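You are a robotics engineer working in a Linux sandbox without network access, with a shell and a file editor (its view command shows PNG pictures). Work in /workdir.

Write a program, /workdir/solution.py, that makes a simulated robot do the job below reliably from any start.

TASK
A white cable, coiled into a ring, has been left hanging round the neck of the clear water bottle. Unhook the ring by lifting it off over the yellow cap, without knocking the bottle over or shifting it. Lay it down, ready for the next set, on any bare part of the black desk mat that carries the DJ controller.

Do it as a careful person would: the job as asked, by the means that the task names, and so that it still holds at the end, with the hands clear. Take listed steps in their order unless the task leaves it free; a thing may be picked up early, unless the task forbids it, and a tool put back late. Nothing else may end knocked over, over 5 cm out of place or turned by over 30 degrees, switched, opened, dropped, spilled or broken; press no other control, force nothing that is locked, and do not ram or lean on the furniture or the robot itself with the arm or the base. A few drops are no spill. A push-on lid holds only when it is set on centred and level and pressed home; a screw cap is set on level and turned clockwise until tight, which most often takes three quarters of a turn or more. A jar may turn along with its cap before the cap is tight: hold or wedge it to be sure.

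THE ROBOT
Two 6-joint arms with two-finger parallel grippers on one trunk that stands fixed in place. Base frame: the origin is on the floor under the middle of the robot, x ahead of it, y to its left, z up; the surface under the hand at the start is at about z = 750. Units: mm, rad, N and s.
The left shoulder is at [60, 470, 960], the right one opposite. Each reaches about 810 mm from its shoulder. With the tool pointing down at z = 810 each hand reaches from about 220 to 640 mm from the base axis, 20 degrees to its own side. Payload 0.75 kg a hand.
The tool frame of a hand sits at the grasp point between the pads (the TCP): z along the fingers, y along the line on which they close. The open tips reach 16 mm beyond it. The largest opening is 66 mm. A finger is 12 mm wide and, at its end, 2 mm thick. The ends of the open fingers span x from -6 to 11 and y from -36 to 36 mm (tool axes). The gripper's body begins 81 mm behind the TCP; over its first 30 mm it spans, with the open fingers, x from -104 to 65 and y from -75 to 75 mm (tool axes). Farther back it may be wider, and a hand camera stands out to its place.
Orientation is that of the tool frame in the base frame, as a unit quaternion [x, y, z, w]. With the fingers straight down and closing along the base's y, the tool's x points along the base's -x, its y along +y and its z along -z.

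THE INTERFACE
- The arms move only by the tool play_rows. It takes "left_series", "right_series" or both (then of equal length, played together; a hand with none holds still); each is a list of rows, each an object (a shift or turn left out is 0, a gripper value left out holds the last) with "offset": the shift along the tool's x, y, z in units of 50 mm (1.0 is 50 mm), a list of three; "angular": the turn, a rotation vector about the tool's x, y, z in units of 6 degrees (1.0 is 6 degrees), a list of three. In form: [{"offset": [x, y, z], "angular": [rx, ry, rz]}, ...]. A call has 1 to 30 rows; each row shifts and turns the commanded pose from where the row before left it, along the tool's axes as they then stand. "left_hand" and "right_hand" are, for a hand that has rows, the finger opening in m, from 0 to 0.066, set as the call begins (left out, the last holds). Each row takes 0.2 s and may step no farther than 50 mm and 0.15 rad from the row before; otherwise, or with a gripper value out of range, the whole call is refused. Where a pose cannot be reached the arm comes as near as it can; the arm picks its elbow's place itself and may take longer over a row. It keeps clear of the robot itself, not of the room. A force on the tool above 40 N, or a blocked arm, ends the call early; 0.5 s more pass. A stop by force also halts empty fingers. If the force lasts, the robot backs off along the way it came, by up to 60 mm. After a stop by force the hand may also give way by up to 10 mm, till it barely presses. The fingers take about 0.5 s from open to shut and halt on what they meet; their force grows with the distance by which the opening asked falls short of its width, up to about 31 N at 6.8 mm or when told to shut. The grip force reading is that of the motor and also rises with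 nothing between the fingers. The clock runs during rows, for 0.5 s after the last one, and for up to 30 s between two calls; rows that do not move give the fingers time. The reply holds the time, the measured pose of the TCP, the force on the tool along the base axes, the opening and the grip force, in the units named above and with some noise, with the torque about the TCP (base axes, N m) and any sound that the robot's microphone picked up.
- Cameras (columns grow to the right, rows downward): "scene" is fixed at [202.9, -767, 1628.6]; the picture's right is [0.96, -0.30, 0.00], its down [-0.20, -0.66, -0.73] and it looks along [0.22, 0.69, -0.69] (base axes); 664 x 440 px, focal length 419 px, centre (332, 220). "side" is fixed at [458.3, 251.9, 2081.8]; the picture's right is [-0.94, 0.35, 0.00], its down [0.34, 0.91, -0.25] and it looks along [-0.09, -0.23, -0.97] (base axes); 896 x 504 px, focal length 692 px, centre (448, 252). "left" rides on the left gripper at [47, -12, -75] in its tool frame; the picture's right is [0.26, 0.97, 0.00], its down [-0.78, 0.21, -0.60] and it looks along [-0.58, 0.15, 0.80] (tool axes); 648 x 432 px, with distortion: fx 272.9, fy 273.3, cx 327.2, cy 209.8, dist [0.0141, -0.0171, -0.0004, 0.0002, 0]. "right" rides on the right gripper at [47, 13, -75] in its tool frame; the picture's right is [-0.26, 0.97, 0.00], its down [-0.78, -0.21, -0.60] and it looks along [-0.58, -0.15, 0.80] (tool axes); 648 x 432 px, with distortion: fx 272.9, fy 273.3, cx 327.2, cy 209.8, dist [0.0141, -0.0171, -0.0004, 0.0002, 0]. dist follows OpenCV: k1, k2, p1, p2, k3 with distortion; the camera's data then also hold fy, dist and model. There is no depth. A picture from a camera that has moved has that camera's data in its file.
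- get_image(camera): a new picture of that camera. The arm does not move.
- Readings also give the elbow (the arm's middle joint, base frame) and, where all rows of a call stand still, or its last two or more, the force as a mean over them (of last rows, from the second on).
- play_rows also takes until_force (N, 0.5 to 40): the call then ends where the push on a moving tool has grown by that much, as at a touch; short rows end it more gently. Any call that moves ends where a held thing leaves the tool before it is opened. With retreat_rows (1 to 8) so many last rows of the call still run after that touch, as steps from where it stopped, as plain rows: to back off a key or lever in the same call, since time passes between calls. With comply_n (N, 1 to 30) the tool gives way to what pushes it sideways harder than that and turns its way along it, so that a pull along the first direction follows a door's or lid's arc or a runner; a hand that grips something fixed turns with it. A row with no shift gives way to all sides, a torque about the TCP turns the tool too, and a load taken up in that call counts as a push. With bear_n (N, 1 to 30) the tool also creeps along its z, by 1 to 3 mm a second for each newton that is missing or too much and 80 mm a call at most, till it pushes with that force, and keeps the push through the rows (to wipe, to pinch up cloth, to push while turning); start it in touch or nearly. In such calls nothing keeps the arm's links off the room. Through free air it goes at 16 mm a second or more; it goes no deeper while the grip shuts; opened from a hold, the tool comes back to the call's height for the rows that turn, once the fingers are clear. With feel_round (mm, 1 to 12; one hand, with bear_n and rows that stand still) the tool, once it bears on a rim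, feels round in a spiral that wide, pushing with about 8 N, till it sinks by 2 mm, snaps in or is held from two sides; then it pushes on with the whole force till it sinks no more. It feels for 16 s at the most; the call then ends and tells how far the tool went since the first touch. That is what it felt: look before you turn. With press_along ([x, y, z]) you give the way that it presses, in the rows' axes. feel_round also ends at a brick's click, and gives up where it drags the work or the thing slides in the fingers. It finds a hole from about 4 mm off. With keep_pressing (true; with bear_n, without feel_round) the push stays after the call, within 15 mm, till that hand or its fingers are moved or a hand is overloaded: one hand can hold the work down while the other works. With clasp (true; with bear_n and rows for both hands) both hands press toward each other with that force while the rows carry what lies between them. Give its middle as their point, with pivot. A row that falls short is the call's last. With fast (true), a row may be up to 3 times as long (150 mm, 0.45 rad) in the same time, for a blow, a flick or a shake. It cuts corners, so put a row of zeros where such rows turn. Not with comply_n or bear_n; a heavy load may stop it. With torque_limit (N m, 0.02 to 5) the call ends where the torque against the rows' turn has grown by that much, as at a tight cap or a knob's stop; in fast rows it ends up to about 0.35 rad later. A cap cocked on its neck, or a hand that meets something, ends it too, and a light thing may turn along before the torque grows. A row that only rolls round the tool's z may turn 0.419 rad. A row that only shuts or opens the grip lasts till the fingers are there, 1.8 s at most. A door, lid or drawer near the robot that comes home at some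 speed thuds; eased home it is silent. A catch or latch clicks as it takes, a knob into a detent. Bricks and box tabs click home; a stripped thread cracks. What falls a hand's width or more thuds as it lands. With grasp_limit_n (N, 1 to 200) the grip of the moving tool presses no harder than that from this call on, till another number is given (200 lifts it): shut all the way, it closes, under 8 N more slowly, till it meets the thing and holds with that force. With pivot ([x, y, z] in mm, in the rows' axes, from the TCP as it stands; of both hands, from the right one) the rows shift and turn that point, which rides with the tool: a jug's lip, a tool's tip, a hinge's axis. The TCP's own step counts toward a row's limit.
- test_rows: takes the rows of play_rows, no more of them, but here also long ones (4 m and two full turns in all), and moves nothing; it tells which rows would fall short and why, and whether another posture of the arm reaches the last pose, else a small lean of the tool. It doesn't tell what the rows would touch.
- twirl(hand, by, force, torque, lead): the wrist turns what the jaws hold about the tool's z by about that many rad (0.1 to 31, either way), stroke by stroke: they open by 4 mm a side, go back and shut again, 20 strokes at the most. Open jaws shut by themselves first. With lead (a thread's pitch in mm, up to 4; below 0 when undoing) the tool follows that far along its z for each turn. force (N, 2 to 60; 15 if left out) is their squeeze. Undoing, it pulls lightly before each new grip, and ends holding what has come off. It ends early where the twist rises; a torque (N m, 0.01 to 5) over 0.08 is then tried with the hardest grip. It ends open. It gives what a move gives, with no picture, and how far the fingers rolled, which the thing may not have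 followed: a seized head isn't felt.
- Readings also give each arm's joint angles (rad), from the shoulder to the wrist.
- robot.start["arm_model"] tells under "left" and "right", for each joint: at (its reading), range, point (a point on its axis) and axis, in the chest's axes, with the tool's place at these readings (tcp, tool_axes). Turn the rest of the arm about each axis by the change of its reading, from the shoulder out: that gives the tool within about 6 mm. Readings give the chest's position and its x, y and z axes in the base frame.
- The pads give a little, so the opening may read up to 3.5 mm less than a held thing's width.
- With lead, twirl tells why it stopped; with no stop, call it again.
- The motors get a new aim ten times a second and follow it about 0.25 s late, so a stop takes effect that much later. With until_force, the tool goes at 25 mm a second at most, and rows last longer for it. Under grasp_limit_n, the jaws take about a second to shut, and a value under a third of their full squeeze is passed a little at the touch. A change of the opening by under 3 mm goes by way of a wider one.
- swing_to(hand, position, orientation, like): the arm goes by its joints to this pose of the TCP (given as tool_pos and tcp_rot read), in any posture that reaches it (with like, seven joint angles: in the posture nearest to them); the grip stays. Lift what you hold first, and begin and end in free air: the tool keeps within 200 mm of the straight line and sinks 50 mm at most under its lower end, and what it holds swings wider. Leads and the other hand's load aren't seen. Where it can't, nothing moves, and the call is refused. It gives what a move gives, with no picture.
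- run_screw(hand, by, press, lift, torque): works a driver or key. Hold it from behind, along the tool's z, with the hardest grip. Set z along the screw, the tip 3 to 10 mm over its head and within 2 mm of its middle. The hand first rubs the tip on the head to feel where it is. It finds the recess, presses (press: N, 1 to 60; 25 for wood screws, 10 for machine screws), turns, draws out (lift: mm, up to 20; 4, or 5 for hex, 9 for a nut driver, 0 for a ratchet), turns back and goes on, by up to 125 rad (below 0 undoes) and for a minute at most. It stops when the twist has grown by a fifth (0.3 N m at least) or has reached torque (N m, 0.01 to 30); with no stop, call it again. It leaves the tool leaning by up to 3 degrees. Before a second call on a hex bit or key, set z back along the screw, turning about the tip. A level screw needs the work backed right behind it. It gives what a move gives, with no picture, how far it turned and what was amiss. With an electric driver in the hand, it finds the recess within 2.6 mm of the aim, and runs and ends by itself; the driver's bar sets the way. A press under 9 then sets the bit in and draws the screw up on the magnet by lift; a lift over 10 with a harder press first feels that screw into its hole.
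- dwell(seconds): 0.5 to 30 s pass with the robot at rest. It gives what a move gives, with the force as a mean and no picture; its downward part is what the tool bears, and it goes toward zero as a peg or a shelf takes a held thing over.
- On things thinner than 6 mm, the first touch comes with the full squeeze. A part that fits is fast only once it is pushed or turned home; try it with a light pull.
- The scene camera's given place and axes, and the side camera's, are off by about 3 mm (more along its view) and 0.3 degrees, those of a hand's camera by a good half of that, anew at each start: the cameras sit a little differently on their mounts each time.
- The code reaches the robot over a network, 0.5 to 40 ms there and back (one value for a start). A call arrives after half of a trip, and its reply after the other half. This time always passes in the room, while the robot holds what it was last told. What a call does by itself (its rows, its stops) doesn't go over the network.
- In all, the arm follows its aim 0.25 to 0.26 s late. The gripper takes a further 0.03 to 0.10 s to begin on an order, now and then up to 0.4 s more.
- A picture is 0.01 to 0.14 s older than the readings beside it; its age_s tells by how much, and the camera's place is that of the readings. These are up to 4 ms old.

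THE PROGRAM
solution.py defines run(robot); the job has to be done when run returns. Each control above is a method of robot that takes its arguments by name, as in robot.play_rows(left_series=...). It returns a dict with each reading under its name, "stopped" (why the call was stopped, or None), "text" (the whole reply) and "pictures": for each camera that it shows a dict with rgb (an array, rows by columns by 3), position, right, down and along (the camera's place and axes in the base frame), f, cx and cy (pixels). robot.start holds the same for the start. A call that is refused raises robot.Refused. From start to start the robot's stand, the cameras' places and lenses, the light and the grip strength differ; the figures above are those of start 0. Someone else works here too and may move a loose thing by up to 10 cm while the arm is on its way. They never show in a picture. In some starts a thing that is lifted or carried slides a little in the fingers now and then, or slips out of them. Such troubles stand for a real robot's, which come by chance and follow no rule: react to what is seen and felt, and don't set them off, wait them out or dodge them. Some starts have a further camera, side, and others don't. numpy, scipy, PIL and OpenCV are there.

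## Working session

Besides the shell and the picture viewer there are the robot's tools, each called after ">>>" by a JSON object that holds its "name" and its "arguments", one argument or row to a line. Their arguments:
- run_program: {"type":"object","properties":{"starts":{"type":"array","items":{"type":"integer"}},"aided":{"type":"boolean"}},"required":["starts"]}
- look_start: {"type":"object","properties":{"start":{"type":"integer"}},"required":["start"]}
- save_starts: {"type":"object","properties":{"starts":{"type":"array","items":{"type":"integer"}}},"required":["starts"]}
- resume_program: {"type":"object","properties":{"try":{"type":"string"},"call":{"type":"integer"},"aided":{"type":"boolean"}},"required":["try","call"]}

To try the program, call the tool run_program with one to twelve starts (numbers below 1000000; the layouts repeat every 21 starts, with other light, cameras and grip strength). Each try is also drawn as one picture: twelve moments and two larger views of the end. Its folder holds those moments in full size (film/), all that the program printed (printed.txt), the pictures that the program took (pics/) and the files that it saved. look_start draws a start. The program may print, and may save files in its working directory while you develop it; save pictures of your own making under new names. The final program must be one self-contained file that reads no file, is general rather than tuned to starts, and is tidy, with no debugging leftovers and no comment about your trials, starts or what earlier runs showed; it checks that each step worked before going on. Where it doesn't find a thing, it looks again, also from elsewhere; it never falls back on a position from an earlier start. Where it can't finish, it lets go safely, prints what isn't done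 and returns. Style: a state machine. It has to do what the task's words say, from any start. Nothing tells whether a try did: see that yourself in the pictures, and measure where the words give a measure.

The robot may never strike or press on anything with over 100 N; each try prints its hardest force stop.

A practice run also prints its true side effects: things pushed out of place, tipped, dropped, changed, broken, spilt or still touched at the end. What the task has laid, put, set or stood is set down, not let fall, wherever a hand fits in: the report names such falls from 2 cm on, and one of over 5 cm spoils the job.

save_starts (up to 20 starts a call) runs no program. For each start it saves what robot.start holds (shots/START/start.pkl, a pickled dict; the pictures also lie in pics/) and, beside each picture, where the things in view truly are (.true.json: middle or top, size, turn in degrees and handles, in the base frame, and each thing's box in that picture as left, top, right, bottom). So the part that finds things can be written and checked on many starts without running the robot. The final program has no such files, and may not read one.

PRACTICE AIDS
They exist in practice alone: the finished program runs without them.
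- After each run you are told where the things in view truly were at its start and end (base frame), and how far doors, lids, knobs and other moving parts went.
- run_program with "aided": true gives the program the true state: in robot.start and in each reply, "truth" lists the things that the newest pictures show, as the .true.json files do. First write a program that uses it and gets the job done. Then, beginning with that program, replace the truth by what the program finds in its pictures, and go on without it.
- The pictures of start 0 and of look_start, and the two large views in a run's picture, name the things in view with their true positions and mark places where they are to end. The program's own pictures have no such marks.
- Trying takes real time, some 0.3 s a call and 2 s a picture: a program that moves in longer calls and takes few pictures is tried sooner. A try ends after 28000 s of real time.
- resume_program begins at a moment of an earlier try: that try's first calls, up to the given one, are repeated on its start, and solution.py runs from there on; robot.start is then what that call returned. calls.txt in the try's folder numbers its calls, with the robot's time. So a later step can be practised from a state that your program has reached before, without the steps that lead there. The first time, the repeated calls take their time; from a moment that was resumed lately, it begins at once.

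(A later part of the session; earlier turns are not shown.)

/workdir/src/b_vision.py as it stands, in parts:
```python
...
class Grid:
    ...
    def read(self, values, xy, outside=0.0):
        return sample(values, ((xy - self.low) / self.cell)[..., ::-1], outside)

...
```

View /workdir/runs/006_start0/film.png

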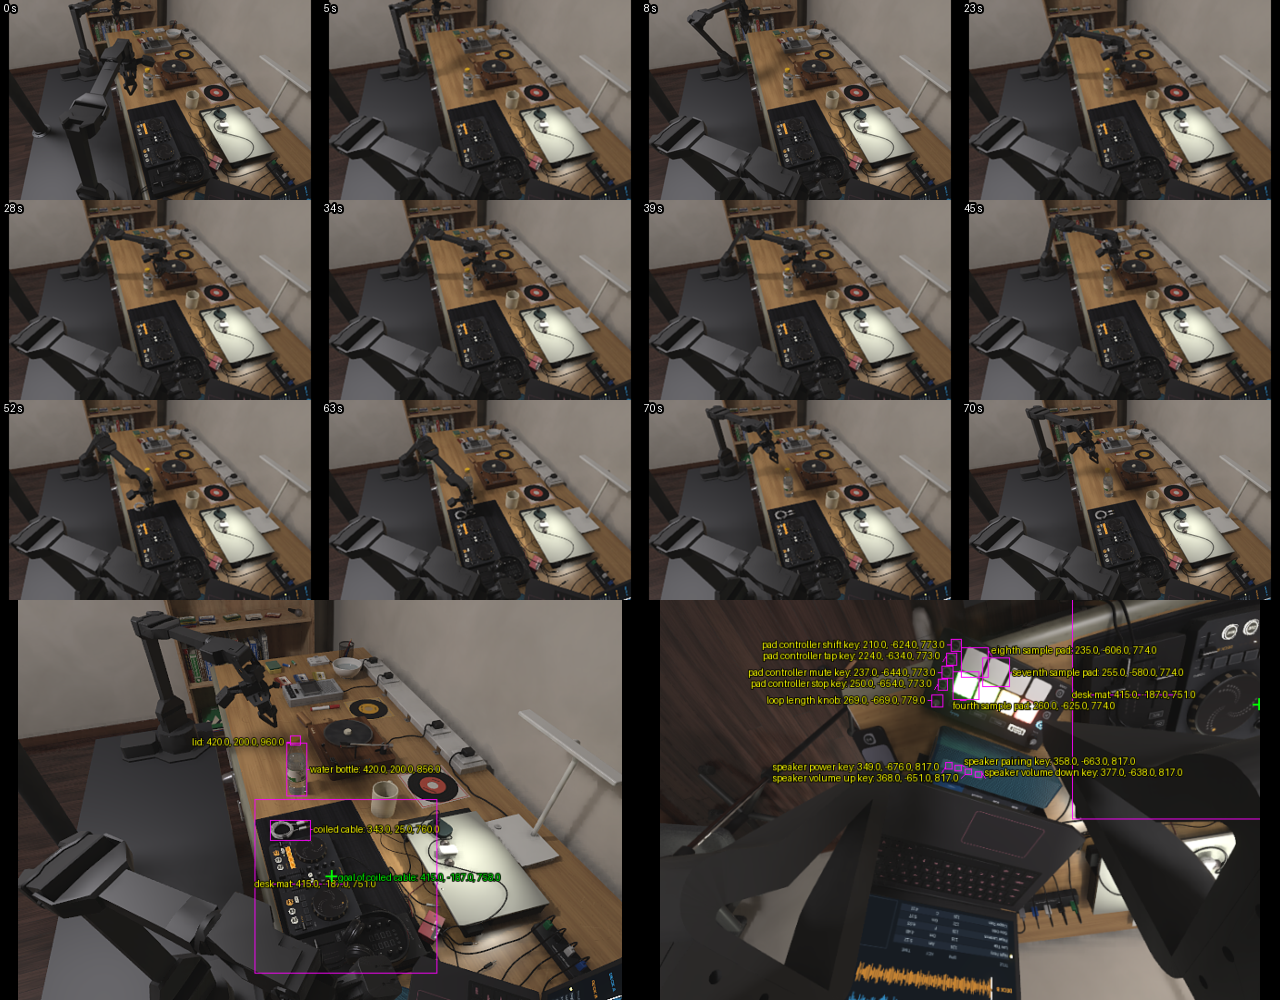

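>>> {"name": "run_program", "arguments": {
  "starts": [2,3,4,5,6,7,8,9,10,11],
  "aided": true
}}

```text
start 2: the program ran to its end; ended at 71 s after 58 calls; force stops 0; side effects: none; picture: runs/007_start2/film.png
truly, at the start (base frame, mm): coiled cable middle [393.0, 150.0, 906.0], turned 1.0 degrees; desk mat middle [364.0, -237.0, 751.0], turned -90.0 degrees; lid middle [370.0, 150.0, 960.0], turned -90.0 degrees; water bottle middle [370.0, 150.0, 856.0], turned -90.0 degrees; left jog wheel middle [329.0, -152.0, 793.0], turned to -0.0 degrees (shut 0.0, open 360.0); left filter knob middle [305.0, -216.0, 794.0], turned to -0.0 degrees (shut -140.0, open 140.0); left bass knob middle [328.0, -216.0, 794.0], turned to -0.0 degrees (shut -140.0, open 140.0); left treble knob middle [350.0, -217.0, 794.0], turned to -0.0 degrees (shut -140.0, open 140.0); left deck second pad middle [268.0, -149.0, 787.0], slid to -0.0 (shut 0.0, open 2.0); left deck third pad middle [268.0, -169.0, 787.0], slid to -0.0 (shut 0.0, open 2.0); left channel fader middle [285.0, -217.0, 792.0], slid to 36.0 (shut 0.0, open 36.0); left deck first pad middle [269.0, -130.0, 787.0], slid to -0.0 (shut 0.0, open 2.0); left deck fourth pad middle [268.0, -188.0, 787.0], slid to -0.0 (shut 0.0, open 2.0); left gain knob middle [373.0, -217.0, 794.0], turned to 40.0 degrees (shut -140.0, open 140.0); left tempo fader middle [252.0, -108.0, 791.0], slid to 18.0 (shut 0.0, open 36.0); left pad mode key middle [253.0, -130.0, 787.0], slid to -0.0 (shut 0.0, open 2.0)
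truly, at the end (base frame, mm): coiled cable middle [295.0, -21.0, 760.0], turned 2.0 degrees; desk mat middle [365.0, -237.0, 751.0], turned -90.0 degrees; lid middle [370.0, 150.0, 960.0], turned -90.0 degrees; water bottle middle [370.0, 150.0, 856.0], turned -90.0 degrees; speaker volume down key middle [327.0, -688.0, 817.0], slid to -0.0 (shut 0.0, open 2.0); speaker volume up key middle [317.0, -701.0, 817.0], slid to -0.0 (shut 0.0, open 2.0); speaker pairing key middle [308.0, -713.0, 817.0], slid to -0.0 (shut 0.0, open 2.0); speaker power key middle [299.0, -726.0, 817.0], slid to -0.0 (shut 0.0, open 2.0); sixth sample pad middle [225.0, -605.0, 774.0], slid to -0.0 (shut 0.0, open 2.0); second sample pad middle [249.0, -623.0, 774.0], slid to -0.0 (shut 0.0, open 2.0); seventh sample pad middle [205.0, -630.0, 774.0], slid to -0.0 (shut 0.0, open 2.0); third sample pad middle [229.0, -649.0, 774.0], slid to -0.0 (shut 0.0, open 2.0); fifth sample pad middle [245.0, -579.0, 774.0], slid to -0.0 (shut 0.0, open 2.0); first sample pad middle [269.0, -597.0, 774.0], slid to -0.0 (shut 0.0, open 2.0); roll mode key middle [273.0, -642.0, 774.0], slid to -0.0 (shut 0.0, open 2.0); cues mode key middle [253.0, -667.0, 774.0], slid to -0.0 (shut 0.0, open 2.0)
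truly, parts that move: left jog wheel turns from 0 (shut) to 360 (open) degrees: -0 at the start, -0 to -0 on the way, 0 at the end; left filter knob turns from -140 (shut) to 140 (open) degrees: -0 at the start, -0 to -0 on the way, 0 at the end; left bass knob turns from -140 (shut) to 140 (open) degrees: -0 at the start, -0 to -0 on the way, 0 at the end; left treble knob turns from -140 (shut) to 140 (open) degrees: -0 at the start, -0 to -0 on the way, 0 at the end; left deck second pad slides from 0 (shut) to 2 (open) mm: -0 at the start, -0 to -0 on the way, -0 at the end; left deck third pad slides from 0 (shut) to 2 (open) mm: -0 at the start, -0 to -0 on the way, -0 at the end; left channel fader slides from 0 (shut) to 36 (open) mm: 36 at the start, 36 to 36 on the way, 36 at the end; left deck first pad slides from 0 (shut) to 2 (open) mm: -0 at the start, -0 to -0 on the way, -0 at the end
The ring lies on the mat.

start 3: the program ran to its end; ended at 69 s after 57 calls; force stops 0; side effects: none; picture: runs/007_start3/film.png
truly, at the start (base frame, mm): coiled cable middle [443.0, 200.0, 906.0], turned 1.0 degrees; desk mat middle [414.0, -187.0, 751.0], turned -90.0 degrees; lid middle [420.0, 200.0, 960.0], turned -90.0 degrees; water bottle middle [420.0, 200.0, 856.0], turned -90.0 degrees; left filter knob middle [355.0, -166.0, 794.0], turned to -0.0 degrees (shut -140.0, open 140.0); left channel fader middle [335.0, -167.0, 792.0], slid to 36.0 (shut 0.0, open 36.0); left bass knob middle [378.0, -166.0, 794.0], turned to -0.0 degrees (shut -140.0, open 140.0); left jog wheel middle [379.0, -102.0, 793.0], turned to -0.0 degrees (shut 0.0, open 360.0); main level knob middle [333.0, -192.0, 793.0], turned to 50.0 degrees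 (shut -140.0, open 140.0); left deck fourth pad middle [318.0, -138.0, 787.0], slid to -0.0 (shut 0.0, open 2.0); left deck third pad middle [318.0, -119.0, 787.0], slid to -0.0 (shut 0.0, open 2.0); left deck second pad middle [318.0, -99.0, 787.0], slid to -0.0 (shut 0.0, open 2.0); crossfader middle [281.0, -171.0, 792.0], slid to 0.8 (shut 0.0, open 42.0); headphone level knob middle [376.0, -192.0, 793.0], turned to -0.0 degrees (shut -140.0, open 140.0); left treble knob middle [400.0, -167.0, 794.0], turned to -0.0 degrees (shut -140.0, open 140.0); left beat key middle [284.0, -134.0, 787.0], slid to -0.0 (shut 0.0, open 2.0)
truly, at the end (base frame, mm): coiled cable middle [340.0, 9.0, 760.0], turned -1.0 degrees; desk mat middle [415.0, -187.0, 751.0], turned -90.0 degrees; lid middle [420.0, 200.0, 960.0], turned -90.0 degrees; water bottle middle [420.0, 200.0, 856.0], turned -90.0 degrees; speaker power key middle [349.0, -676.0, 817.0], slid to -0.0 (shut 0.0, open 2.0); speaker pairing key middle [358.0, -663.0, 817.0], slid to -0.0 (shut 0.0, open 2.0); speaker volume up key middle [368.0, -651.0, 817.0], slid to -0.0 (shut 0.0, open 2.0); pad controller shift key middle [210.0, -624.0, 773.0], slid to -0.0 (shut 0.0, open 2.0); eighth sample pad middle [235.0, -606.0, 774.0], slid to -0.0 (shut 0.0, open 2.0); pad controller tap key middle [224.0, -634.0, 773.0], slid to -0.0 (shut 0.0, open 2.0); pad controller mute key middle [237.0, -644.0, 773.0], slid to -0.0 (shut 0.0, open 2.0); speaker volume down key middle [377.0, -638.0, 817.0], slid to -0.0 (shut 0.0, open 2.0); fourth sample pad middle [260.0, -625.0, 774.0], slid to -0.0 (shut 0.0, open 2.0); loop length knob middle [269.0, -669.0, 779.0], turned to 0.0 degrees (shut -140.0, open 140.0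); pad controller stop key middle [250.0, -654.0, 773.0], slid to -0.0 (shut 0.0, open 2.0); seventh sample pad middle [255.0, -580.0, 774.0], slid to -0.0 (shut 0.0, open 2.0)
truly, parts that move: left filter knob turns from -140 (shut) to 140 (open) degrees: -0 at the start, -0 to -0 on the way, 0 at the end; left channel fader slides from 0 (shut) to 36 (open) mm: 36 at the start, 36 to 36 on the way, 36 at the end; left bass knob turns from -140 (shut) to 140 (open) degrees: -0 at the start, -0 to -0 on the way, 0 at the end; left jog wheel turns from 0 (shut) to 360 (open) degrees: -0 at the start, -0 to -0 on the way, 0 at the end; main level knob turns from -140 (shut) to 140 (open) degrees: 50 at the start, 50 to 50 on the way, 50 at the end; left deck fourth pad slides from 0 (shut) to 2 (open) mm: -0 at the start, -0 to -0 on the way, -0 at the end; left deck third pad slides from 0 (shut) to 2 (open) mm: -0 at the start, -0 to -0 on the way, -0 at the end; left deck second pad slides from 0 (shut) to 2 (open) mm: -0 at the start, -0 to -0 on the way, -0 at the end
The ring lies on the mat.

start 4: the program ran to its end; ended at 70 s after 57 calls; force stops 0; side effects: none; picture: runs/007_start4/film.png
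truly, at the start (base frame, mm): coiled cable middle [393.0, 100.0, 906.0], turned 1.0 degrees; desk mat middle [364.0, -287.0, 751.0], turned -90.0 degrees; lid middle [370.0, 100.0, 960.0], turned -90.0 degrees; left jog wheel middle [329.0, -202.0, 793.0], turned to -0.0 degrees (shut 0.0, open 360.0); left treble knob middle [350.0, -267.0, 794.0], turned to -0.0 degrees (shut -140.0, open 140.0); left bass knob middle [328.0, -266.0, 794.0], turned to -0.0 degrees (shut -140.0, open 140.0); left gain knob middle [373.0, -267.0, 794.0], turned to 40.0 degrees (shut -140.0, open 140.0); left filter knob middle [305.0, -266.0, 794.0], turned to -0.0 degrees (shut -140.0, open 140.0); browse knob middle [368.0, -293.0, 794.0], turned to -0.0 degrees (shut 0.0, open 360.0); water bottle middle [370.0, 100.0, 856.0], turned -90.0 degrees; headphone level knob middle [326.0, -292.0, 793.0], turned to -0.0 degrees (shut -140.0, open 140.0); left channel fader middle [285.0, -267.0, 792.0], slid to 36.0 (shut 0.0, open 36.0); left load key middle [347.0, -286.0, 787.0], slid to -0.0 (shut 0.0, open 2.0); left listen key middle [305.0, -283.0, 787.0], slid to -0.0 (shut 0.0, open 2.0); right treble knob middle [350.0, -319.0, 794.0], turned to -0.0 degrees (shut -140.0, open 140.0); right load key middle [347.0, -300.0, 787.0], slid to -0.0 (shut 0.0, open 2.0)
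truly, at the end (base frame, mm): coiled cable middle [264.0, -61.0, 760.0], turned 0.0 degrees; desk mat middle [364.0, -287.0, 751.0], turned -90.0 degrees; lid middle [370.0, 100.0, 960.0], turned -90.0 degrees; water bottle middle [370.0, 100.0, 856.0], turned -90.0 degrees; slim mixer right fader middle [263.0, -536.0, 792.0], slid to 4.2 (shut 0.0, open 42.0); slim mixer crossfader middle [238.0, -524.0, 792.0], slid to 36.0 (shut 0.0, open 36.0); fifth sample pad middle [245.0, -629.0, 774.0], slid to -0.0 (shut 0.0, open 2.0); fourth bank key middle [255.0, -600.0, 773.0], slid to -0.0 (shut 0.0, open 2.0); speaker volume down key middle [327.0, -738.0, 817.0], slid to -0.0 (shut 0.0, open 2.0); third bank key middle [268.0, -610.0, 773.0], slid to -0.0 (shut 0.0, open 2.0); sixth sample pad middle [225.0, -655.0, 774.0], slid to -0.0 (shut 0.0, open 2.0); first sample pad middle [269.0, -647.0, 774.0], slid to -0.0 (shut 0.0, open 2.0); second bank key middle [282.0, -620.0, 774.0], slid to -0.0 (shut 0.0, open 2.0); speaker volume up key middle [317.0, -751.0, 817.0], slid to -0.0 (shut 0.0, open 2.0); second sample pad middle [249.0, -673.0, 774.0], slid to -0.0 (shut 0.0, open 2.0); first bank key middle [295.0, -630.0, 774.0], slid to -0.0 (shut 0.0, open 2.0)
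truly, parts that move: left jog wheel turns from 0 (shut) to 360 (open) degrees: -0 at the start, -0 to -0 on the way, -0 at the end; left treble knob turns from -140 (shut) to 140 (open) degrees: -0 at the start, -0 to -0 on the way, -0 at the end; left bass knob turns from -140 (shut) to 140 (open) degrees: -0 at the start, -0 to -0 on the way, -0 at the end; left gain knob turns from -140 (shut) to 140 (open) degrees: 40 at the start, 40 to 40 on the way, 40 at the end; left filter knob turns from -140 (shut) to 140 (open) degrees: -0 at the start, -0 to -0 on the way, -0 at the end; browse knob turns from 0 (shut) to 360 (open) degrees: -0 at the start, -0 to -0 on the way, -0 at the end; headphone level knob turns from -140 (shut) to 140 (open) degrees: -0 at the start, -0 to -0 on the way, -0 at the end; left channel fader slides from 0 (shut) to 36 (open) mm: 36 at the start, 36 to 36 on the way, 36 at the end
The ring lies on the mat.

start 5: the program ran to its end; ended at 70 s after 57 calls; force stops 0; side effects: none; picture: runs/007_start5/film.png
truly, at the start (base frame, mm): coiled cable middle [393.0, 150.0, 906.0], turned 1.0 degrees; desk mat middle [364.0, -237.0, 751.0], turned -90.0 degrees; lid middle [370.0, 150.0, 960.0], turned -90.0 degrees; water bottle middle [370.0, 150.0, 856.0], turned -90.0 degrees; browse knob middle [368.0, -243.0, 794.0], turned to -0.0 degrees (shut 0.0, open 360.0); left treble knob middle [350.0, -217.0, 794.0], turned to -0.0 degrees (shut -140.0, open 140.0); left bass knob middle [328.0, -216.0, 794.0], turned to -0.0 degrees (shut -140.0, open 140.0); left gain knob middle [373.0, -217.0, 794.0], turned to 40.0 degrees (shut -140.0, open 140.0); headphone level knob middle [326.0, -242.0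, 793.0], turned to -0.0 degrees (shut -140.0, open 140.0); right treble knob middle [350.0, -269.0, 794.0], turned to -0.0 degrees (shut -140.0, open 140.0); right bass knob middle [327.0, -268.0, 794.0], turned to -0.0 degrees (shut -140.0, open 140.0); right gain knob middle [372.0, -269.0, 794.0], turned to 40.0 degrees (shut -140.0, open 140.0); left filter knob middle [305.0, -216.0, 794.0], turned to -0.0 degrees (shut -140.0, open 140.0); right filter knob middle [305.0, -268.0, 794.0], turned to -0.0 degrees (shut -140.0, open 140.0); left load key middle [347.0, -236.0, 787.0], slid to -0.0 (shut 0.0, open 2.0); right load key middle [347.0, -250.0, 787.0], slid to -0.0 (shut 0.0, open 2.0)
truly, at the end (base frame, mm): coiled cable middle [307.0, -23.0, 760.0], turned 1.0 degrees; desk mat middle [364.0, -237.0, 751.0], turned -90.0 degrees; lid middle [370.0, 150.0, 960.0], turned -90.0 degrees; water bottle middle [370.0, 150.0, 856.0], turned -90.0 degrees; speaker volume down key middle [327.0, -688.0, 817.0], slid to -0.0 (shut 0.0, open 2.0); speaker volume up key middle [317.0, -701.0, 817.0], slid to -0.0 (shut 0.0, open 2.0); speaker pairing key middle [308.0, -713.0, 817.0], slid to -0.0 (shut 0.0, open 2.0); speaker power key middle [299.0, -726.0, 817.0], slid to -0.0 (shut 0.0, open 2.0); sixth sample pad middle [225.0, -605.0, 774.0], slid to -0.0 (shut 0.0, open 2.0); seventh sample pad middle [205.0, -630.0, 774.0], slid to -0.0 (shut 0.0, open 2.0); second sample pad middle [249.0, -623.0, 774.0], slid to -0.0 (shut 0.0, open 2.0); third sample pad middle [229.0, -649.0, 774.0], slid to -0.0 (shut 0.0, open 2.0); fifth sample pad middle [245.0, -579.0, 774.0], slid to -0.0 (shut 0.0, open 2.0); eighth sample pad middle [185.0, -656.0, 774.0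], slid to -0.0 (shut 0.0, open 2.0); first sample pad middle [269.0, -597.0, 774.0], slid to -0.0 (shut 0.0, open 2.0); fourth sample pad middle [209.0, -675.0, 774.0], slid to -0.0 (shut 0.0, open 2.0)
truly, parts that move: browse knob turns from 0 (shut) to 360 (open) degrees: -0 at the start, -0 to -0 on the way, -0 at the end; left treble knob turns from -140 (shut) to 140 (open) degrees: -0 at the start, -0 to -0 on the way, 0 at the end; left bass knob turns from -140 (shut) to 140 (open) degrees: -0 at the start, -0 to -0 on the way, 0 at the end; left gain knob turns from -140 (shut) to 140 (open) degrees: 40 at the start, 40 to 40 on the way, 40 at the end; headphone level knob turns from -140 (shut) to 140 (open) degrees: -0 at the start, -0 to -0 on the way, -0 at the end; right treble knob turns from -140 (shut) to 140 (open) degrees: -0 at the start, -0 to -0 on the way, -0 at the end; right bass knob turns from -140 (shut) to 140 (open) degrees: -0 at the start, -0 to -0 on the way, -0 at the end; right gain knob turns from -140 (shut) to 140 (open) degrees: 40 at the start, 40 to 40 on the way, 40 at the end
The ring lies on the mat.

start 6: the program ran to its end; ended at 70 s after 58 calls; force stops 0; side effects: none; picture: runs/007_start6/film.png
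truly, at the start (base frame, mm): coiled cable middle [443.0, 200.0, 906.0], turned 1.0 degrees; desk mat middle [414.0, -187.0, 751.0], turned -90.0 degrees; lid middle [420.0, 200.0, 960.0], turned -90.0 degrees; left tempo fader middle [302.0, -58.0, 791.0], slid to 18.0 (shut 0.0, open 36.0); left play key middle [285.0, -82.0, 787.0], slid to -0.0 (shut 0.0, open 2.0); left pad mode key middle [303.0, -80.0, 787.0], slid to -0.0 (shut 0.0, open 2.0); left cue key middle [284.0, -108.0, 787.0], slid to -0.0 (shut 0.0, open 2.0); left deck first pad middle [319.0, -80.0, 787.0], slid to -0.0 (shut 0.0, open 2.0); water bottle middle [420.0, 200.0, 856.0], turned -90.0 degrees; left deck second pad middle [318.0, -99.0, 787.0], slid to -0.0 (shut 0.0, open 2.0); left beat key middle [284.0, -134.0, 787.0], slid to -0.0 (shut 0.0, open 2.0); left deck third pad middle [318.0, -119.0, 787.0], slid to -0.0 (shut 0.0, open 2.0); left deck fourth pad middle [318.0, -138.0, 787.0], slid to -0.0 (shut 0.0, open 2.0); crossfader middle [281.0, -171.0, 792.0], slid to 0.8 (shut 0.0, open 42.0); left jog wheel middle [379.0, -102.0, 793.0], turned to -0.0 degrees (shut 0.0, open 360.0); left channel fader middle [335.0, -167.0, 792.0], slid to 36.0 (shut 0.0, open 36.0)
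truly, at the end (base frame, mm): coiled cable middle [354.0, 21.0, 760.0], turned 1.0 degrees; desk mat middle [415.0, -187.0, 751.0], turned -90.0 degrees; lid middle [420.0, 200.0, 960.0], turned -90.0 degrees; water bottle middle [420.0, 200.0, 856.0], turned -90.0 degrees; speaker power key middle [349.0, -676.0, 817.0], slid to -0.0 (shut 0.0, open 2.0); speaker pairing key middle [358.0, -663.0, 817.0], slid to -0.0 (shut 0.0, open 2.0); speaker volume up key middle [368.0, -651.0, 817.0], slid to -0.0 (shut 0.0, open 2.0); speaker volume down key middle [377.0, -638.0, 817.0], slid to -0.0 (shut 0.0, open 2.0); pad controller tap key middle [224.0, -634.0, 773.0], slid to -0.0 (shut 0.0, open 2.0); eighth sample pad middle [235.0, -606.0, 774.0], slid to -0.0 (shut 0.0, open 2.0); pad controller shift key middle [210.0, -624.0, 773.0], slid to -0.0 (shut 0.0, open 2.0); pad controller mute key middle [237.0, -644.0, 773.0], slid to -0.0 (shut 0.0, open 2.0); fourth sample pad middle [260.0, -625.0, 774.0], slid to -0.0 (shut 0.0, open 2.0); loop length knob middle [269.0, -669.0, 779.0], turned to 0.0 degrees (shut -140.0, open 140.0); pad controller stop key middle [250.0, -654.0, 773.0], slid to -0.0 (shut 0.0, open 2.0); seventh sample pad middle [255.0, -580.0, 774.0], slid to -0.0 (shut 0.0, open 2.0)
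truly, parts that move: left tempo fader slides from 0 (shut) to 36 (open) mm: 18 at the start, 18 to 18 on the way, 18 at the end; left play key slides from 0 (shut) to 2 (open) mm: -0 at the start, -0 to -0 on the way, -0 at the end; left pad mode key slides from 0 (shut) to 2 (open) mm: -0 at the start, -0 to -0 on the way, -0 at the end; left cue key slides from 0 (shut) to 2 (open) mm: -0 at the start, -0 to -0 on the way, -0 at the end; left deck first pad slides from 0 (shut) to 2 (open) mm: -0 at the start, -0 to -0 on the way, -0 at the end; left deck second pad slides from 0 (shut) to 2 (open) mm: -0 at the start, -0 to -0 on the way, -0 at the end; left beat key slides from 0 (shut) to 2 (open) mm: -0 at the start, -0 to -0 on the way, -0 at the end; left deck third pad slides from 0 (shut) to 2 (open) mm: -0 at the start, -0 to -0 on the way, -0 at the end
The ring lies on the mat.

start 7: the program ran to its end; ended at 67 s after 54 calls; force stops 0; side effects: none; picture: runs/007_start7/film.png
truly, at the start (base frame, mm): coiled cable middle [393.0, 100.0, 906.0], turned 1.0 degrees; desk mat middle [364.0, -287.0, 751.0], turned -90.0 degrees; lid middle [370.0, 100.0, 960.0], turned -90.0 degrees; water bottle middle [370.0, 100.0, 856.0], turned -90.0 degrees; left tempo fader middle [252.0, -158.0, 791.0], slid to 18.0 (shut 0.0, open 36.0); record player volume knob middle [520.0, 128.0, 808.0], turned to -140.0 degrees (shut -140.0, open 140.0); left deck first pad middle [269.0, -180.0, 787.0], slid to -0.0 (shut 0.0, open 2.0); left pad mode key middle [253.0, -180.0, 787.0], slid to -0.0 (shut 0.0, open 2.0); left play key middle [235.0, -182.0, 787.0], slid to -0.0 (shut 0.0, open 2.0); record player start key middle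 [520.0, 165.0, 802.0], slid to -0.0 (shut 0.0, open 2.0); left deck second pad middle [268.0, -199.0, 787.0], slid to -0.0 (shut 0.0, open 2.0); left jog wheel middle [329.0, -202.0, 793.0], turned to -0.0 degrees (shut 0.0, open 360.0); left filter knob middle [305.0, -266.0, 794.0], turned to -0.0 degrees (shut -140.0, open 140.0); left channel fader middle [285.0, -267.0, 792.0], slid to 36.0 (shut 0.0, open 36.0); left bass knob middle [328.0, -266.0, 794.0], turned to -0.0 degrees (shut -140.0, open 140.0); left deck third pad middle [268.0, -219.0, 787.0], slid to -0.0 (shut 0.0, open 2.0)
truly, at the end (base frame, mm): coiled cable middle [285.0, -65.0, 760.0], turned 1.0 degrees; desk mat middle [365.0, -287.0, 751.0], turned -90.0 degrees; lid middle [370.0, 100.0, 960.0], turned -90.0 degrees; water bottle middle [370.0, 100.0, 856.0], turned -90.0 degrees; slim mixer right fader middle [263.0, -536.0, 792.0], slid to 4.1 (shut 0.0, open 42.0); slim mixer crossfader middle [238.0, -524.0, 792.0], slid to 36.0 (shut 0.0, open 36.0); fifth sample pad middle [245.0, -629.0, 774.0], slid to -0.0 (shut 0.0, open 2.0); fourth bank key middle [255.0, -600.0, 773.0], slid to -0.0 (shut 0.0, open 2.0); sixth sample pad middle [225.0, -655.0, 774.0], slid to -0.0 (shut 0.0, open 2.0); speaker volume down key middle [327.0, -738.0, 817.0], slid to -0.0 (shut 0.0, open 2.0); third bank key middle [268.0, -610.0, 773.0], slid to -0.0 (shut 0.0, open 2.0); first sample pad middle [269.0, -647.0, 774.0], slid to -0.0 (shut 0.0, open 2.0); speaker volume up key middle [317.0, -751.0, 817.0], slid to -0.0 (shut 0.0, open 2.0); second bank key middle [282.0, -620.0, 774.0], slid to -0.0 (shut 0.0, open 2.0); second sample pad middle [249.0, -673.0, 774.0], slid to -0.0 (shut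 0.0, open 2.0); seventh sample pad middle [205.0, -680.0, 774.0], slid to -0.0 (shut 0.0, open 2.0)
truly, parts that move: left tempo fader slides from 0 (shut) to 36 (open) mm: 18 at the start, 18 to 18 on the way, 18 at the end; record player volume knob turns from -140 (shut) to 140 (open) degrees: -140 at the start, -140 to -140 on the way, -140 at the end; left deck first pad slides from 0 (shut) to 2 (open) mm: -0 at the start, -0 to -0 on the way, -0 at the end; left pad mode key slides from 0 (shut) to 2 (open) mm: -0 at the start, -0 to -0 on the way, -0 at the end; left play key slides from 0 (shut) to 2 (open) mm: -0 at the start, -0 to -0 on the way, -0 at the end; record player start key slides from 0 (shut) to 2 (open) mm: -0 at the start, -0 to -0 on the way, -0 at the end; left deck second pad slides from 0 (shut) to 2 (open) mm: -0 at the start, -0 to -0 on the way, -0 at the end; left jog wheel turns from 0 (shut) to 360 (open) degrees: -0 at the start, -0 to -0 on the way, -0 at the end
The ring lies on the mat.

start 8: the program ran to its end; ended at 67 s after 58 calls; force stops 0; side effects: none; picture: runs/007_start8/film.png
truly, at the start (base frame, mm): coiled cable middle [393.0, 150.0, 906.0], turned 1.0 degrees; desk mat middle [364.0, -237.0, 751.0], turned -90.0 degrees; lid middle [370.0, 150.0, 960.0], turned -90.0 degrees; water bottle middle [370.0, 150.0, 856.0], turned -90.0 degrees; record player volume knob middle [520.0, 178.0, 808.0], turned to -140.0 degrees (shut -140.0, open 140.0); record player start key middle [520.0, 215.0, 802.0], slid to -0.0 (shut 0.0, open 2.0); left jog wheel middle [329.0, -152.0, 793.0], turned to -0.0 degrees (shut 0.0, open 360.0); left filter knob middle [305.0, -216.0, 794.0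], turned to -0.0 degrees (shut -140.0, open 140.0); left bass knob middle [328.0, -216.0, 794.0], turned to -0.0 degrees (shut -140.0, open 140.0); left channel fader middle [285.0, -217.0, 792.0], slid to 36.0 (shut 0.0, open 36.0); left treble knob middle [350.0, -217.0, 794.0], turned to -0.0 degrees (shut -140.0, open 140.0); left deck third pad middle [268.0, -169.0, 787.0], slid to -0.0 (shut 0.0, open 2.0); left deck second pad middle [268.0, -149.0, 787.0], slid to -0.0 (shut 0.0, open 2.0); left deck fourth pad middle [268.0, -188.0, 787.0], slid to -0.0 (shut 0.0, open 2.0); headphone level knob middle [326.0, -242.0, 793.0], turned to -0.0 degrees (shut -140.0, open 140.0); main level knob middle [283.0, -242.0, 793.0], turned to 50.0 degrees (shut -140.0, open 140.0)
truly, at the end (base frame, mm): coiled cable middle [284.0, -20.0, 760.0], turned 3.0 degrees; desk mat middle [365.0, -237.0, 751.0], turned -90.0 degrees; lid middle [370.0, 150.0, 960.0], turned -90.0 degrees; water bottle middle [370.0, 150.0, 856.0], turned -90.0 degrees; speaker volume down key middle [327.0, -688.0, 817.0], slid to -0.0 (shut 0.0, open 2.0); speaker volume up key middle [318.0, -701.0, 817.0], slid to -0.0 (shut 0.0, open 2.0); speaker pairing key middle [308.0, -713.0, 817.0], slid to -0.0 (shut 0.0, open 2.0); speaker power key middle [299.0, -726.0, 817.0], slid to -0.0 (shut 0.0, open 2.0); second sample pad middle [249.0, -623.0, 774.0], slid to -0.0 (shut 0.0, open 2.0); sixth sample pad middle [225.0, -605.0, 774.0], slid to -0.0 (shut 0.0, open 2.0); third sample pad middle [229.0, -649.0, 774.0], slid to -0.0 (shut 0.0, open 2.0); seventh sample pad middle [205.0, -630.0, 774.0], slid to -0.0 (shut 0.0, open 2.0); first sample pad middle [269.0, -597.0, 774.0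], slid to -0.0 (shut 0.0, open 2.0); fifth sample pad middle [245.0, -579.0, 774.0], slid to -0.0 (shut 0.0, open 2.0); roll mode key middle [273.0, -641.0, 774.0], slid to -0.0 (shut 0.0, open 2.0); cues mode key middle [253.0, -667.0, 774.0], slid to -0.0 (shut 0.0, open 2.0)
truly, parts that move: record player volume knob turns from -140 (shut) to 140 (open) degrees: -140 at the start, -140 to -140 on the way, -140 at the end; record player start key slides from 0 (shut) to 2 (open) mm: -0 at the start, -0 to -0 on the way, -0 at the end; left jog wheel turns from 0 (shut) to 360 (open) degrees: -0 at the start, -0 to -0 on the way, 0 at the end; left filter knob turns from -140 (shut) to 140 (open) degrees: -0 at the start, -0 to -0 on the way, 0 at the end; left bass knob turns from -140 (shut) to 140 (open) degrees: -0 at the start, -0 to -0 on the way, 0 at the end; left channel fader slides from 0 (shut) to 36 (open) mm: 36 at the start, 36 to 36 on the way, 36 at the end; left treble knob turns from -140 (shut) to 140 (open) degrees: -0 at the start, -0 to -0 on the way, 0 at the end; left deck third pad slides from 0 (shut) to 2 (open) mm: -0 at the start, -0 to -0 on the way, -0 at the end
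The ring lies on the mat.

start 9: the program ran to its end; ended at 68 s after 58 calls; force stops 0; side effects: none; picture: runs/007_start9/film.png
truly, at the start (base frame, mm): coiled cable middle [443.0, 200.0, 906.0], turned 1.0 degrees; desk mat middle [414.0, -187.0, 751.0], turned -90.0 degrees; lid middle [420.0, 200.0, 960.0], turned -90.0 degrees; water bottle middle [420.0, 200.0, 856.0], turned -90.0 degrees; left filter knob middle [355.0, -166.0, 794.0], turned to -0.0 degrees (shut -140.0, open 140.0); left channel fader middle [335.0, -167.0, 792.0], slid to 36.0 (shut 0.0, open 36.0); main level knob middle [333.0, -192.0, 793.0], turned to 50.0 degrees (shut -140.0, open 140.0); left deck fourth pad middle [318.0, -138.0, 787.0], slid to -0.0 (shut 0.0, open 2.0); crossfader middle [281.0, -171.0, 792.0], slid to 0.8 (shut 0.0, open 42.0); left deck third pad middle [318.0, -119.0, 787.0], slid to -0.0 (shut 0.0, open 2.0); left bass knob middle [378.0, -166.0, 794.0], turned to -0.0 degrees (shut -140.0, open 140.0); left beat key middle [284.0, -134.0, 787.0], slid to -0.0 (shut 0.0, open 2.0); left deck second pad middle [318.0, -99.0, 787.0], slid to -0.0 (shut 0.0, open 2.0); left cue key middle [284.0, -108.0, 787.0], slid to -0.0 (shut 0.0, open 2.0); left jog wheel middle [379.0, -102.0, 793.0], turned to -0.0 degrees (shut 0.0, open 360.0); headphone level knob middle [376.0, -192.0, 793.0], turned to -0.0 degrees (shut -140.0, open 140.0)
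truly, at the end (base frame, mm): coiled cable middle [391.0, 31.0, 760.0], turned 1.0 degrees; desk mat middle [415.0, -187.0, 751.0], turned -90.0 degrees; lid middle [420.0, 200.0, 960.0], turned -90.0 degrees; water bottle middle [420.0, 200.0, 856.0], turned -90.0 degrees; speaker power key middle [349.0, -676.0, 817.0], slid to -0.0 (shut 0.0, open 2.0); speaker pairing key middle [358.0, -663.0, 817.0], slid to -0.0 (shut 0.0, open 2.0); speaker volume up key middle [368.0, -651.0, 817.0], slid to -0.0 (shut 0.0, open 2.0); speaker volume down key middle [377.0, -638.0, 817.0], slid to -0.0 (shut 0.0, open 2.0); eighth sample pad middle [235.0, -606.0, 774.0], slid to -0.0 (shut 0.0, open 2.0); pad controller tap key middle [224.0, -634.0, 773.0], slid to -0.0 (shut 0.0, open 2.0); pad controller shift key middle [210.0, -624.0, 773.0], slid to -0.0 (shut 0.0, open 2.0); pad controller mute key middle [237.0, -644.0, 773.0], slid to -0.0 (shut 0.0, open 2.0); fourth sample pad middle [260.0, -625.0, 774.0], slid to -0.0 (shut 0.0, open 2.0); loop length knob middle [269.0, -669.0, 779.0], turned to 0.0 degrees (shut -140.0, open 140.0); pad controller stop key middle [250.0, -654.0, 773.0], slid to -0.0 (shut 0.0, open 2.0); seventh sample pad middle [255.0, -580.0, 774.0], slid to -0.0 (shut 0.0, open 2.0)
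truly, parts that move: left filter knob turns from -140 (shut) to 140 (open) degrees: -0 at the start, -0 to -0 on the way, -0 at the end; left channel fader slides from 0 (shut) to 36 (open) mm: 36 at the start, 36 to 36 on the way, 36 at the end; main level knob turns from -140 (shut) to 140 (open) degrees: 50 at the start, 50 to 50 on the way, 50 at the end; left deck fourth pad slides from 0 (shut) to 2 (open) mm: -0 at the start, -0 to -0 on the way, -0 at the end; crossfader slides from 0 (shut) to 42 (open) mm: 0.8 at the start, 0.8 to 0.8 on the way, 0.8 at the end; left deck third pad slides from 0 (shut) to 2 (open) mm: -0 at the start, -0 to -0 on the way, -0 at the end; left bass knob turns from -140 (shut) to 140 (open) degrees: -0 at the start, -0 to -0 on the way, -0 at the end; left beat key slides from 0 (shut) to 2 (open) mm: -0 at the start, -0 to -0 on the way, -0 at the end
The ring lies on the mat.

start 10: the program ran to its end; ended at 72 s after 61 calls; force stops 0; side effects: none; picture: runs/007_start10/film.png
truly, at the start (base frame, mm): coiled cable middle [393.0, 100.0, 906.0], turned 1.0 degrees; desk mat middle [364.0, -287.0, 751.0], turned -90.0 degrees; lid middle [370.0, 100.0, 960.0], turned -90.0 degrees; water bottle middle [370.0, 100.0, 856.0], turned -90.0 degrees; left bass knob middle [328.0, -266.0, 794.0], turned to -0.0 degrees (shut -140.0, open 140.0); left treble knob middle [350.0, -267.0, 794.0], turned to -0.0 degrees (shut -140.0, open 140.0); left filter knob middle [305.0, -266.0, 794.0], turned to -0.0 degrees (shut -140.0, open 140.0); headphone level knob middle [326.0, -292.0, 793.0], turned to -0.0 degrees (shut -140.0, open 140.0); left gain knob middle [373.0, -267.0, 794.0], turned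 to 40.0 degrees (shut -140.0, open 140.0); browse knob middle [368.0, -293.0, 794.0], turned to -0.0 degrees (shut 0.0, open 360.0); left channel fader middle [285.0, -267.0, 792.0], slid to 36.0 (shut 0.0, open 36.0); main level knob middle [283.0, -292.0, 793.0], turned to 50.0 degrees (shut -140.0, open 140.0); right bass knob middle [327.0, -318.0, 794.0], turned to -0.0 degrees (shut -140.0, open 140.0); left jog wheel middle [329.0, -202.0, 793.0], turned to -0.0 degrees (shut 0.0, open 360.0); right treble knob middle [350.0, -319.0, 794.0], turned to -0.0 degrees (shut -140.0, open 140.0); right filter knob middle [305.0, -318.0, 794.0], turned to -0.0 degrees (shut -140.0, open 140.0)
truly, at the end (base frame, mm): coiled cable middle [280.0, -70.0, 760.0], turned -1.0 degrees; desk mat middle [365.0, -287.0, 751.0], turned -90.0 degrees; lid middle [370.0, 100.0, 960.0], turned -90.0 degrees; water bottle middle [370.0, 100.0, 856.0], turned -90.0 degrees; slim mixer right fader middle [263.0, -536.0, 792.0], slid to 4.1 (shut 0.0, open 42.0); slim mixer crossfader middle [239.0, -524.0, 792.0], slid to 36.0 (shut 0.0, open 36.0); fifth sample pad middle [245.0, -629.0, 774.0], slid to -0.0 (shut 0.0, open 2.0); speaker volume down key middle [327.0, -738.0, 817.0], slid to -0.0 (shut 0.0, open 2.0); sixth sample pad middle [225.0, -655.0, 774.0], slid to -0.0 (shut 0.0, open 2.0); fourth bank key middle [255.0, -600.0, 773.0], slid to -0.0 (shut 0.0, open 2.0); speaker volume up key middle [318.0, -751.0, 817.0], slid to -0.0 (shut 0.0, open 2.0); third bank key middle [269.0, -610.0, 773.0], slid to -0.0 (shut 0.0, open 2.0); first sample pad middle [269.0, -647.0, 774.0], slid to -0.0 (shut 0.0, open 2.0); second bank key middle [282.0, -620.0, 774.0],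 slid to -0.0 (shut 0.0, open 2.0); second sample pad middle [249.0, -673.0, 774.0], slid to -0.0 (shut 0.0, open 2.0); speaker pairing key middle [308.0, -763.0, 817.0], slid to -0.0 (shut 0.0, open 2.0)
truly, parts that move: left bass knob turns from -140 (shut) to 140 (open) degrees: -0 at the start, -0 to -0 on the way, -0 at the end; left treble knob turns from -140 (shut) to 140 (open) degrees: -0 at the start, -0 to -0 on the way, -0 at the end; left filter knob turns from -140 (shut) to 140 (open) degrees: -0 at the start, -0 to -0 on the way, -0 at the end; headphone level knob turns from -140 (shut) to 140 (open) degrees: -0 at the start, -0 to -0 on the way, -0 at the end; left gain knob turns from -140 (shut) to 140 (open) degrees: 40 at the start, 40 to 40 on the way, 40 at the end; browse knob turns from 0 (shut) to 360 (open) degrees: -0 at the start, -0 to -0 on the way, -0 at the end; left channel fader slides from 0 (shut) to 36 (open) mm: 36 at the start, 36 to 36 on the way, 36 at the end; main level knob turns from -140 (shut) to 140 (open) degrees: 50 at the start, 50 to 50 on the way, 50 at the end
The ring lies on the mat.

start 11: the program ran to its end; ended at 66 s after 62 calls; force stops 0; side effects: none; picture: runs/007_start11/film.png
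truly, at the start (base frame, mm): coiled cable middle [393.0, 150.0, 906.0], turned 1.0 degrees; desk mat middle [364.0, -237.0, 751.0], turned -90.0 degrees; tape stop key middle [505.0, 732.0, 793.0], slid to -0.0 (shut 0.0, open 2.0); tape rewind key middle [505.0, 764.0, 793.0], slid to -0.0 (shut 0.0, open 2.0); tape play key middle [505.0, 796.0, 793.0], slid to -0.0 (shut 0.0, open 2.0); left tempo fader middle [252.0, -108.0, 791.0], slid to 18.0 (shut 0.0, open 36.0); tape record key middle [505.0, 828.0, 793.0], slid to -0.0 (shut 0.0, open 2.0); left pad mode key middle [253.0, -130.0, 787.0], slid to -0.0 (shut 0.0, open 2.0); left deck first pad middle [269.0, -130.0, 787.0], slid to -0.0 (shut 0.0, open 2.0); left play key middle [235.0, -132.0, 787.0], slid to -0.0 (shut 0.0, open 2.0); left deck second pad middle [268.0, -149.0, 787.0], slid to -0.0 (shut 0.0, open 2.0); left cue key middle [234.0, -158.0, 787.0], slid to -0.0 (shut 0.0, open 2.0); left deck third pad middle [268.0, -169.0, 787.0], slid to -0.0 (shut 0.0, open 2.0); left jog wheel middle [329.0, -152.0, 793.0], turned to -0.0 degrees (shut 0.0, open 360.0); left beat key middle [234.0, -184.0, 787.0], slid to -0.0 (shut 0.0, open 2.0); left deck fourth pad middle [268.0, -188.0, 787.0], slid to -0.0 (shut 0.0, open 2.0)
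truly, at the end (base frame, mm): coiled cable middle [285.0, -26.0, 760.0], turned 2.0 degrees; desk mat middle [365.0, -237.0, 751.0], turned -90.0 degrees; lid middle [370.0, 150.0, 960.0], turned -90.0 degrees; water bottle middle [370.0, 150.0, 856.0], turned -90.0 degrees; speaker volume down key middle [327.0, -688.0, 817.0], slid to -0.0 (shut 0.0, open 2.0); speaker volume up key middle [317.0, -701.0, 817.0], slid to -0.0 (shut 0.0, open 2.0); speaker pairing key middle [308.0, -713.0, 817.0], slid to -0.0 (shut 0.0, open 2.0); speaker power key middle [299.0, -726.0, 817.0], slid to -0.0 (shut 0.0, open 2.0); sixth sample pad middle [225.0, -605.0, 774.0], slid to -0.0 (shut 0.0, open 2.0); seventh sample pad middle [205.0, -630.0, 774.0], slid to -0.0 (shut 0.0, open 2.0); second sample pad middle [249.0, -623.0, 774.0], slid to -0.0 (shut 0.0, open 2.0); third sample pad middle [229.0, -649.0, 774.0], slid to -0.0 (shut 0.0, open 2.0); fifth sample pad middle [245.0, -579.0, 774.0], slid to -0.0 (shut 0.0, open 2.0); first sample pad middle [269.0, -597.0, 774.0], slid to -0.0 (shut 0.0, open 2.0); eighth sample pad middle [185.0, -656.0, 774.0], slid to -0.0 (shut 0.0, open 2.0); roll mode key middle [273.0, -642.0, 774.0], slid to -0.0 (shut 0.0, open 2.0)
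truly, parts that move: tape stop key slides from 0 (shut) to 2 (open) mm: -0 at the start, -0 to -0 on the way, -0 at the end; tape rewind key slides from 0 (shut) to 2 (open) mm: -0 at the start, -0 to -0 on the way, -0 at the end; tape play key slides from 0 (shut) to 2 (open) mm: -0 at the start, -0 to -0 on the way, -0 at the end; left tempo fader slides from 0 (shut) to 36 (open) mm: 18 at the start, 18 to 18 on the way, 18 at the end; tape record key slides from 0 (shut) to 2 (open) mm: -0 at the start, -0 to -0 on the way, -0 at the end; left pad mode key slides from 0 (shut) to 2 (open) mm: -0 at the start, -0 to -0 on the way, -0 at the end; left deck first pad slides from 0 (shut) to 2 (open) mm: -0 at the start, -0 to -0 on the way, -0 at the end; left play key slides from 0 (shut) to 2 (open) mm: -0 at the start, -0 to -0 on the way, -0 at the end
The ring lies on the mat.
```

```bash
cd /workdir; cat > summ.py <<'E'
import sys,re,glob,numpy as np
def nums(s): return np.array([float(x) for x in re.findall(r'-?\d+\.?\d*',s)])
for run in sorted(sum((glob.glob(a) for a in sys.argv[1:]),[]),key=lambda r:(r[:8],int(r.split('start')[1]))):
    L=open(run+'/trace.txt').read().split('\n'); st=''; M=[];R=[];C=[];F=[];H=[];W=[];lid=[];two=[];states=[];off=[];err=None;tm=[]
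    for l in L:
        if l.startswith('=='): st=l.split()[1]; states.append(st)
        if l.startswith('  match'): (two if 'of 60' in l else M).append(float(l.split()[1]))
        if l.startswith('  go'):
            F.append(int(re.search(r'F (\d+)',l)[1]))
            if st in('lift','carry','lay'): W.append(float(re.search(r' w ([\d.]+)',l)[1]))
        if l.startswith('  see'):
            m=re.search(r"'ring': ([\d.]+)",l); m and R.append(float(m[1]))
            m=re.search(r"'cap': ([\d.]+)",l); m and st in('find_bottle','approach') and C.append(float(m[1]))
            m=re.search(r'inhand (\[.*?\]) (\[.*?\])',l)
            if m: h=nums(m[1]+m[2]); h[5]=(h[5]+90)%180-90; H.append(h)
            m=re.search(r'\) (\[[\d., -]+\])$',l); m and lid.append(nums(m[1]))
            if st=='grasp': err=nums(re.search(r'err (\[.*?\] \[.*?\])',l)[1])
    H=np.array(H) if H else np.zeros((1,6)); lid=np.array(lid) if lid else np.zeros((1,3))
    f=lambda a,p=1:'['+' '.join(('%.'+str(p)+'f')%x for x in a)+']'
    std=['survey','find_bottle','find_ring','approach','grasp','lift','carry','lay','release','verify']
    print(run[5:],'two',f(two[:2],2),'m%.2f r%.2f c%.2f'%(min(M or[0]),min(R or[0]),min(C or[0])),'F',max(F),'w',f([min(W or[0]),max(W or[0])]),'inhand',f(H[0],0),'d',f(np.ptp(H,axis=0),0),'lid',f(np.ptp(lid,axis=0),0),'err',f(err if err is not None else [],0),'!!'*any('!!' in l for l in L),'' if states==std else ' '.join(s[:6] for s in states))
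E
python summ.py 'runs/006*' 'runs/007*'
```

```text
006_start0 two [0.60 0.54] m0.38 r0.32 c0.35 F 29 w [33.1 33.1] inhand [-57 2 -8 -1 -6 -0] d [2 1 2 1 4 4] lid [0 0 0] err [1 -1 -3 2 -0 -3]  
006_start1 two [0.67 0.60] m0.38 r0.40 c0.36 F 29 w [33.8 33.8] inhand [-57 -1 -7 2 -7 -1] d [3 2 7 2 5 4] lid [0 0 0] err [3 -2 -5 2 -2 -1]  
007_start2 two [0.63 0.54] m0.42 r0.38 c0.37 F 28 w [33.9 33.9] inhand [-58 1 -8 -0 -7 -1] d [2 1 2 1 3 2] lid [0 0 0] err [1 -3 -0 -5 4 2]  
007_start3 two [0.67 0.57] m0.45 r0.41 c0.36 F 26 w [33.7 34.0] inhand [-59 -1 -8 2 -7 -1] d [2 2 4 1 5 4] lid [0 0 0] err [-1 -0 -3 1 -1 0]  
007_start4 two [0.65 0.57] m0.42 r0.38 c0.34 F 33 w [34.0 34.0] inhand [-57 -1 -4 1 -7 -1] d [1 1 2 1 3 3] lid [0 0 0] err [0 -0 -1 -1 1 1]  
007_start5 two [0.67 0.58] m0.39 r0.36 c0.29 F 23 w [33.8 33.8] inhand [-58 1 -6 -0 -7 -0] d [1 1 1 1 3 2] lid [0 0 0] err [-1 -2 -1 2 0 -3]  
007_start6 two [0.67 0.57] m0.41 r0.39 c0.33 F 27 w [33.9 34.2] inhand [-58 -1 -8 1 -7 -0] d [1 1 1 2 5 2] lid [0 0 0] err [0 -2 -2 -3 2 -3]  
007_start7 two [0.65 0.55] m0.40 r0.38 c0.37 F 27 w [33.8 33.8] inhand [-58 -0 -6 1 -8 -0] d [1 1 2 2 3 2] lid [0 0 0] err [2 1 -2 -0 3 1]  
007_start8 two [0.64 0.56] m0.38 r0.36 c0.32 F 22 w [34.0 34.0] inhand [-59 1 -9 -0 -6 0] d [2 1 2 1 3 2] lid [0 0 0] err [1 0 -3 4 0 -1]  
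007_start9 two [0.64 0.56] m0.36 r0.32 c0.32 F 27 w [33.8 33.8] inhand [-57 0 -8 0 -7 -0] d [2 1 2 2 4 2] lid [0 0 0] err [0 -3 -1 -6 4 0]  
007_start10 two [0.65 0.57] m0.43 r0.35 c0.35 F 31 w [33.8 34.0] inhand [-58 -0 -5 1 -7 -1] d [1 1 2 2 3 2] lid [0 0 0] err [2 1 0 -1 2 4]  
007_start11 two [0.60 0.52] m0.37 r0.35 c0.29 F 26 w [33.9 33.9] inhand [-57 0 -8 0 -7 -0] d [2 1 5 2 4 3] lid [0 0 0] err [4 -2 -1 -3 3 3]  
```

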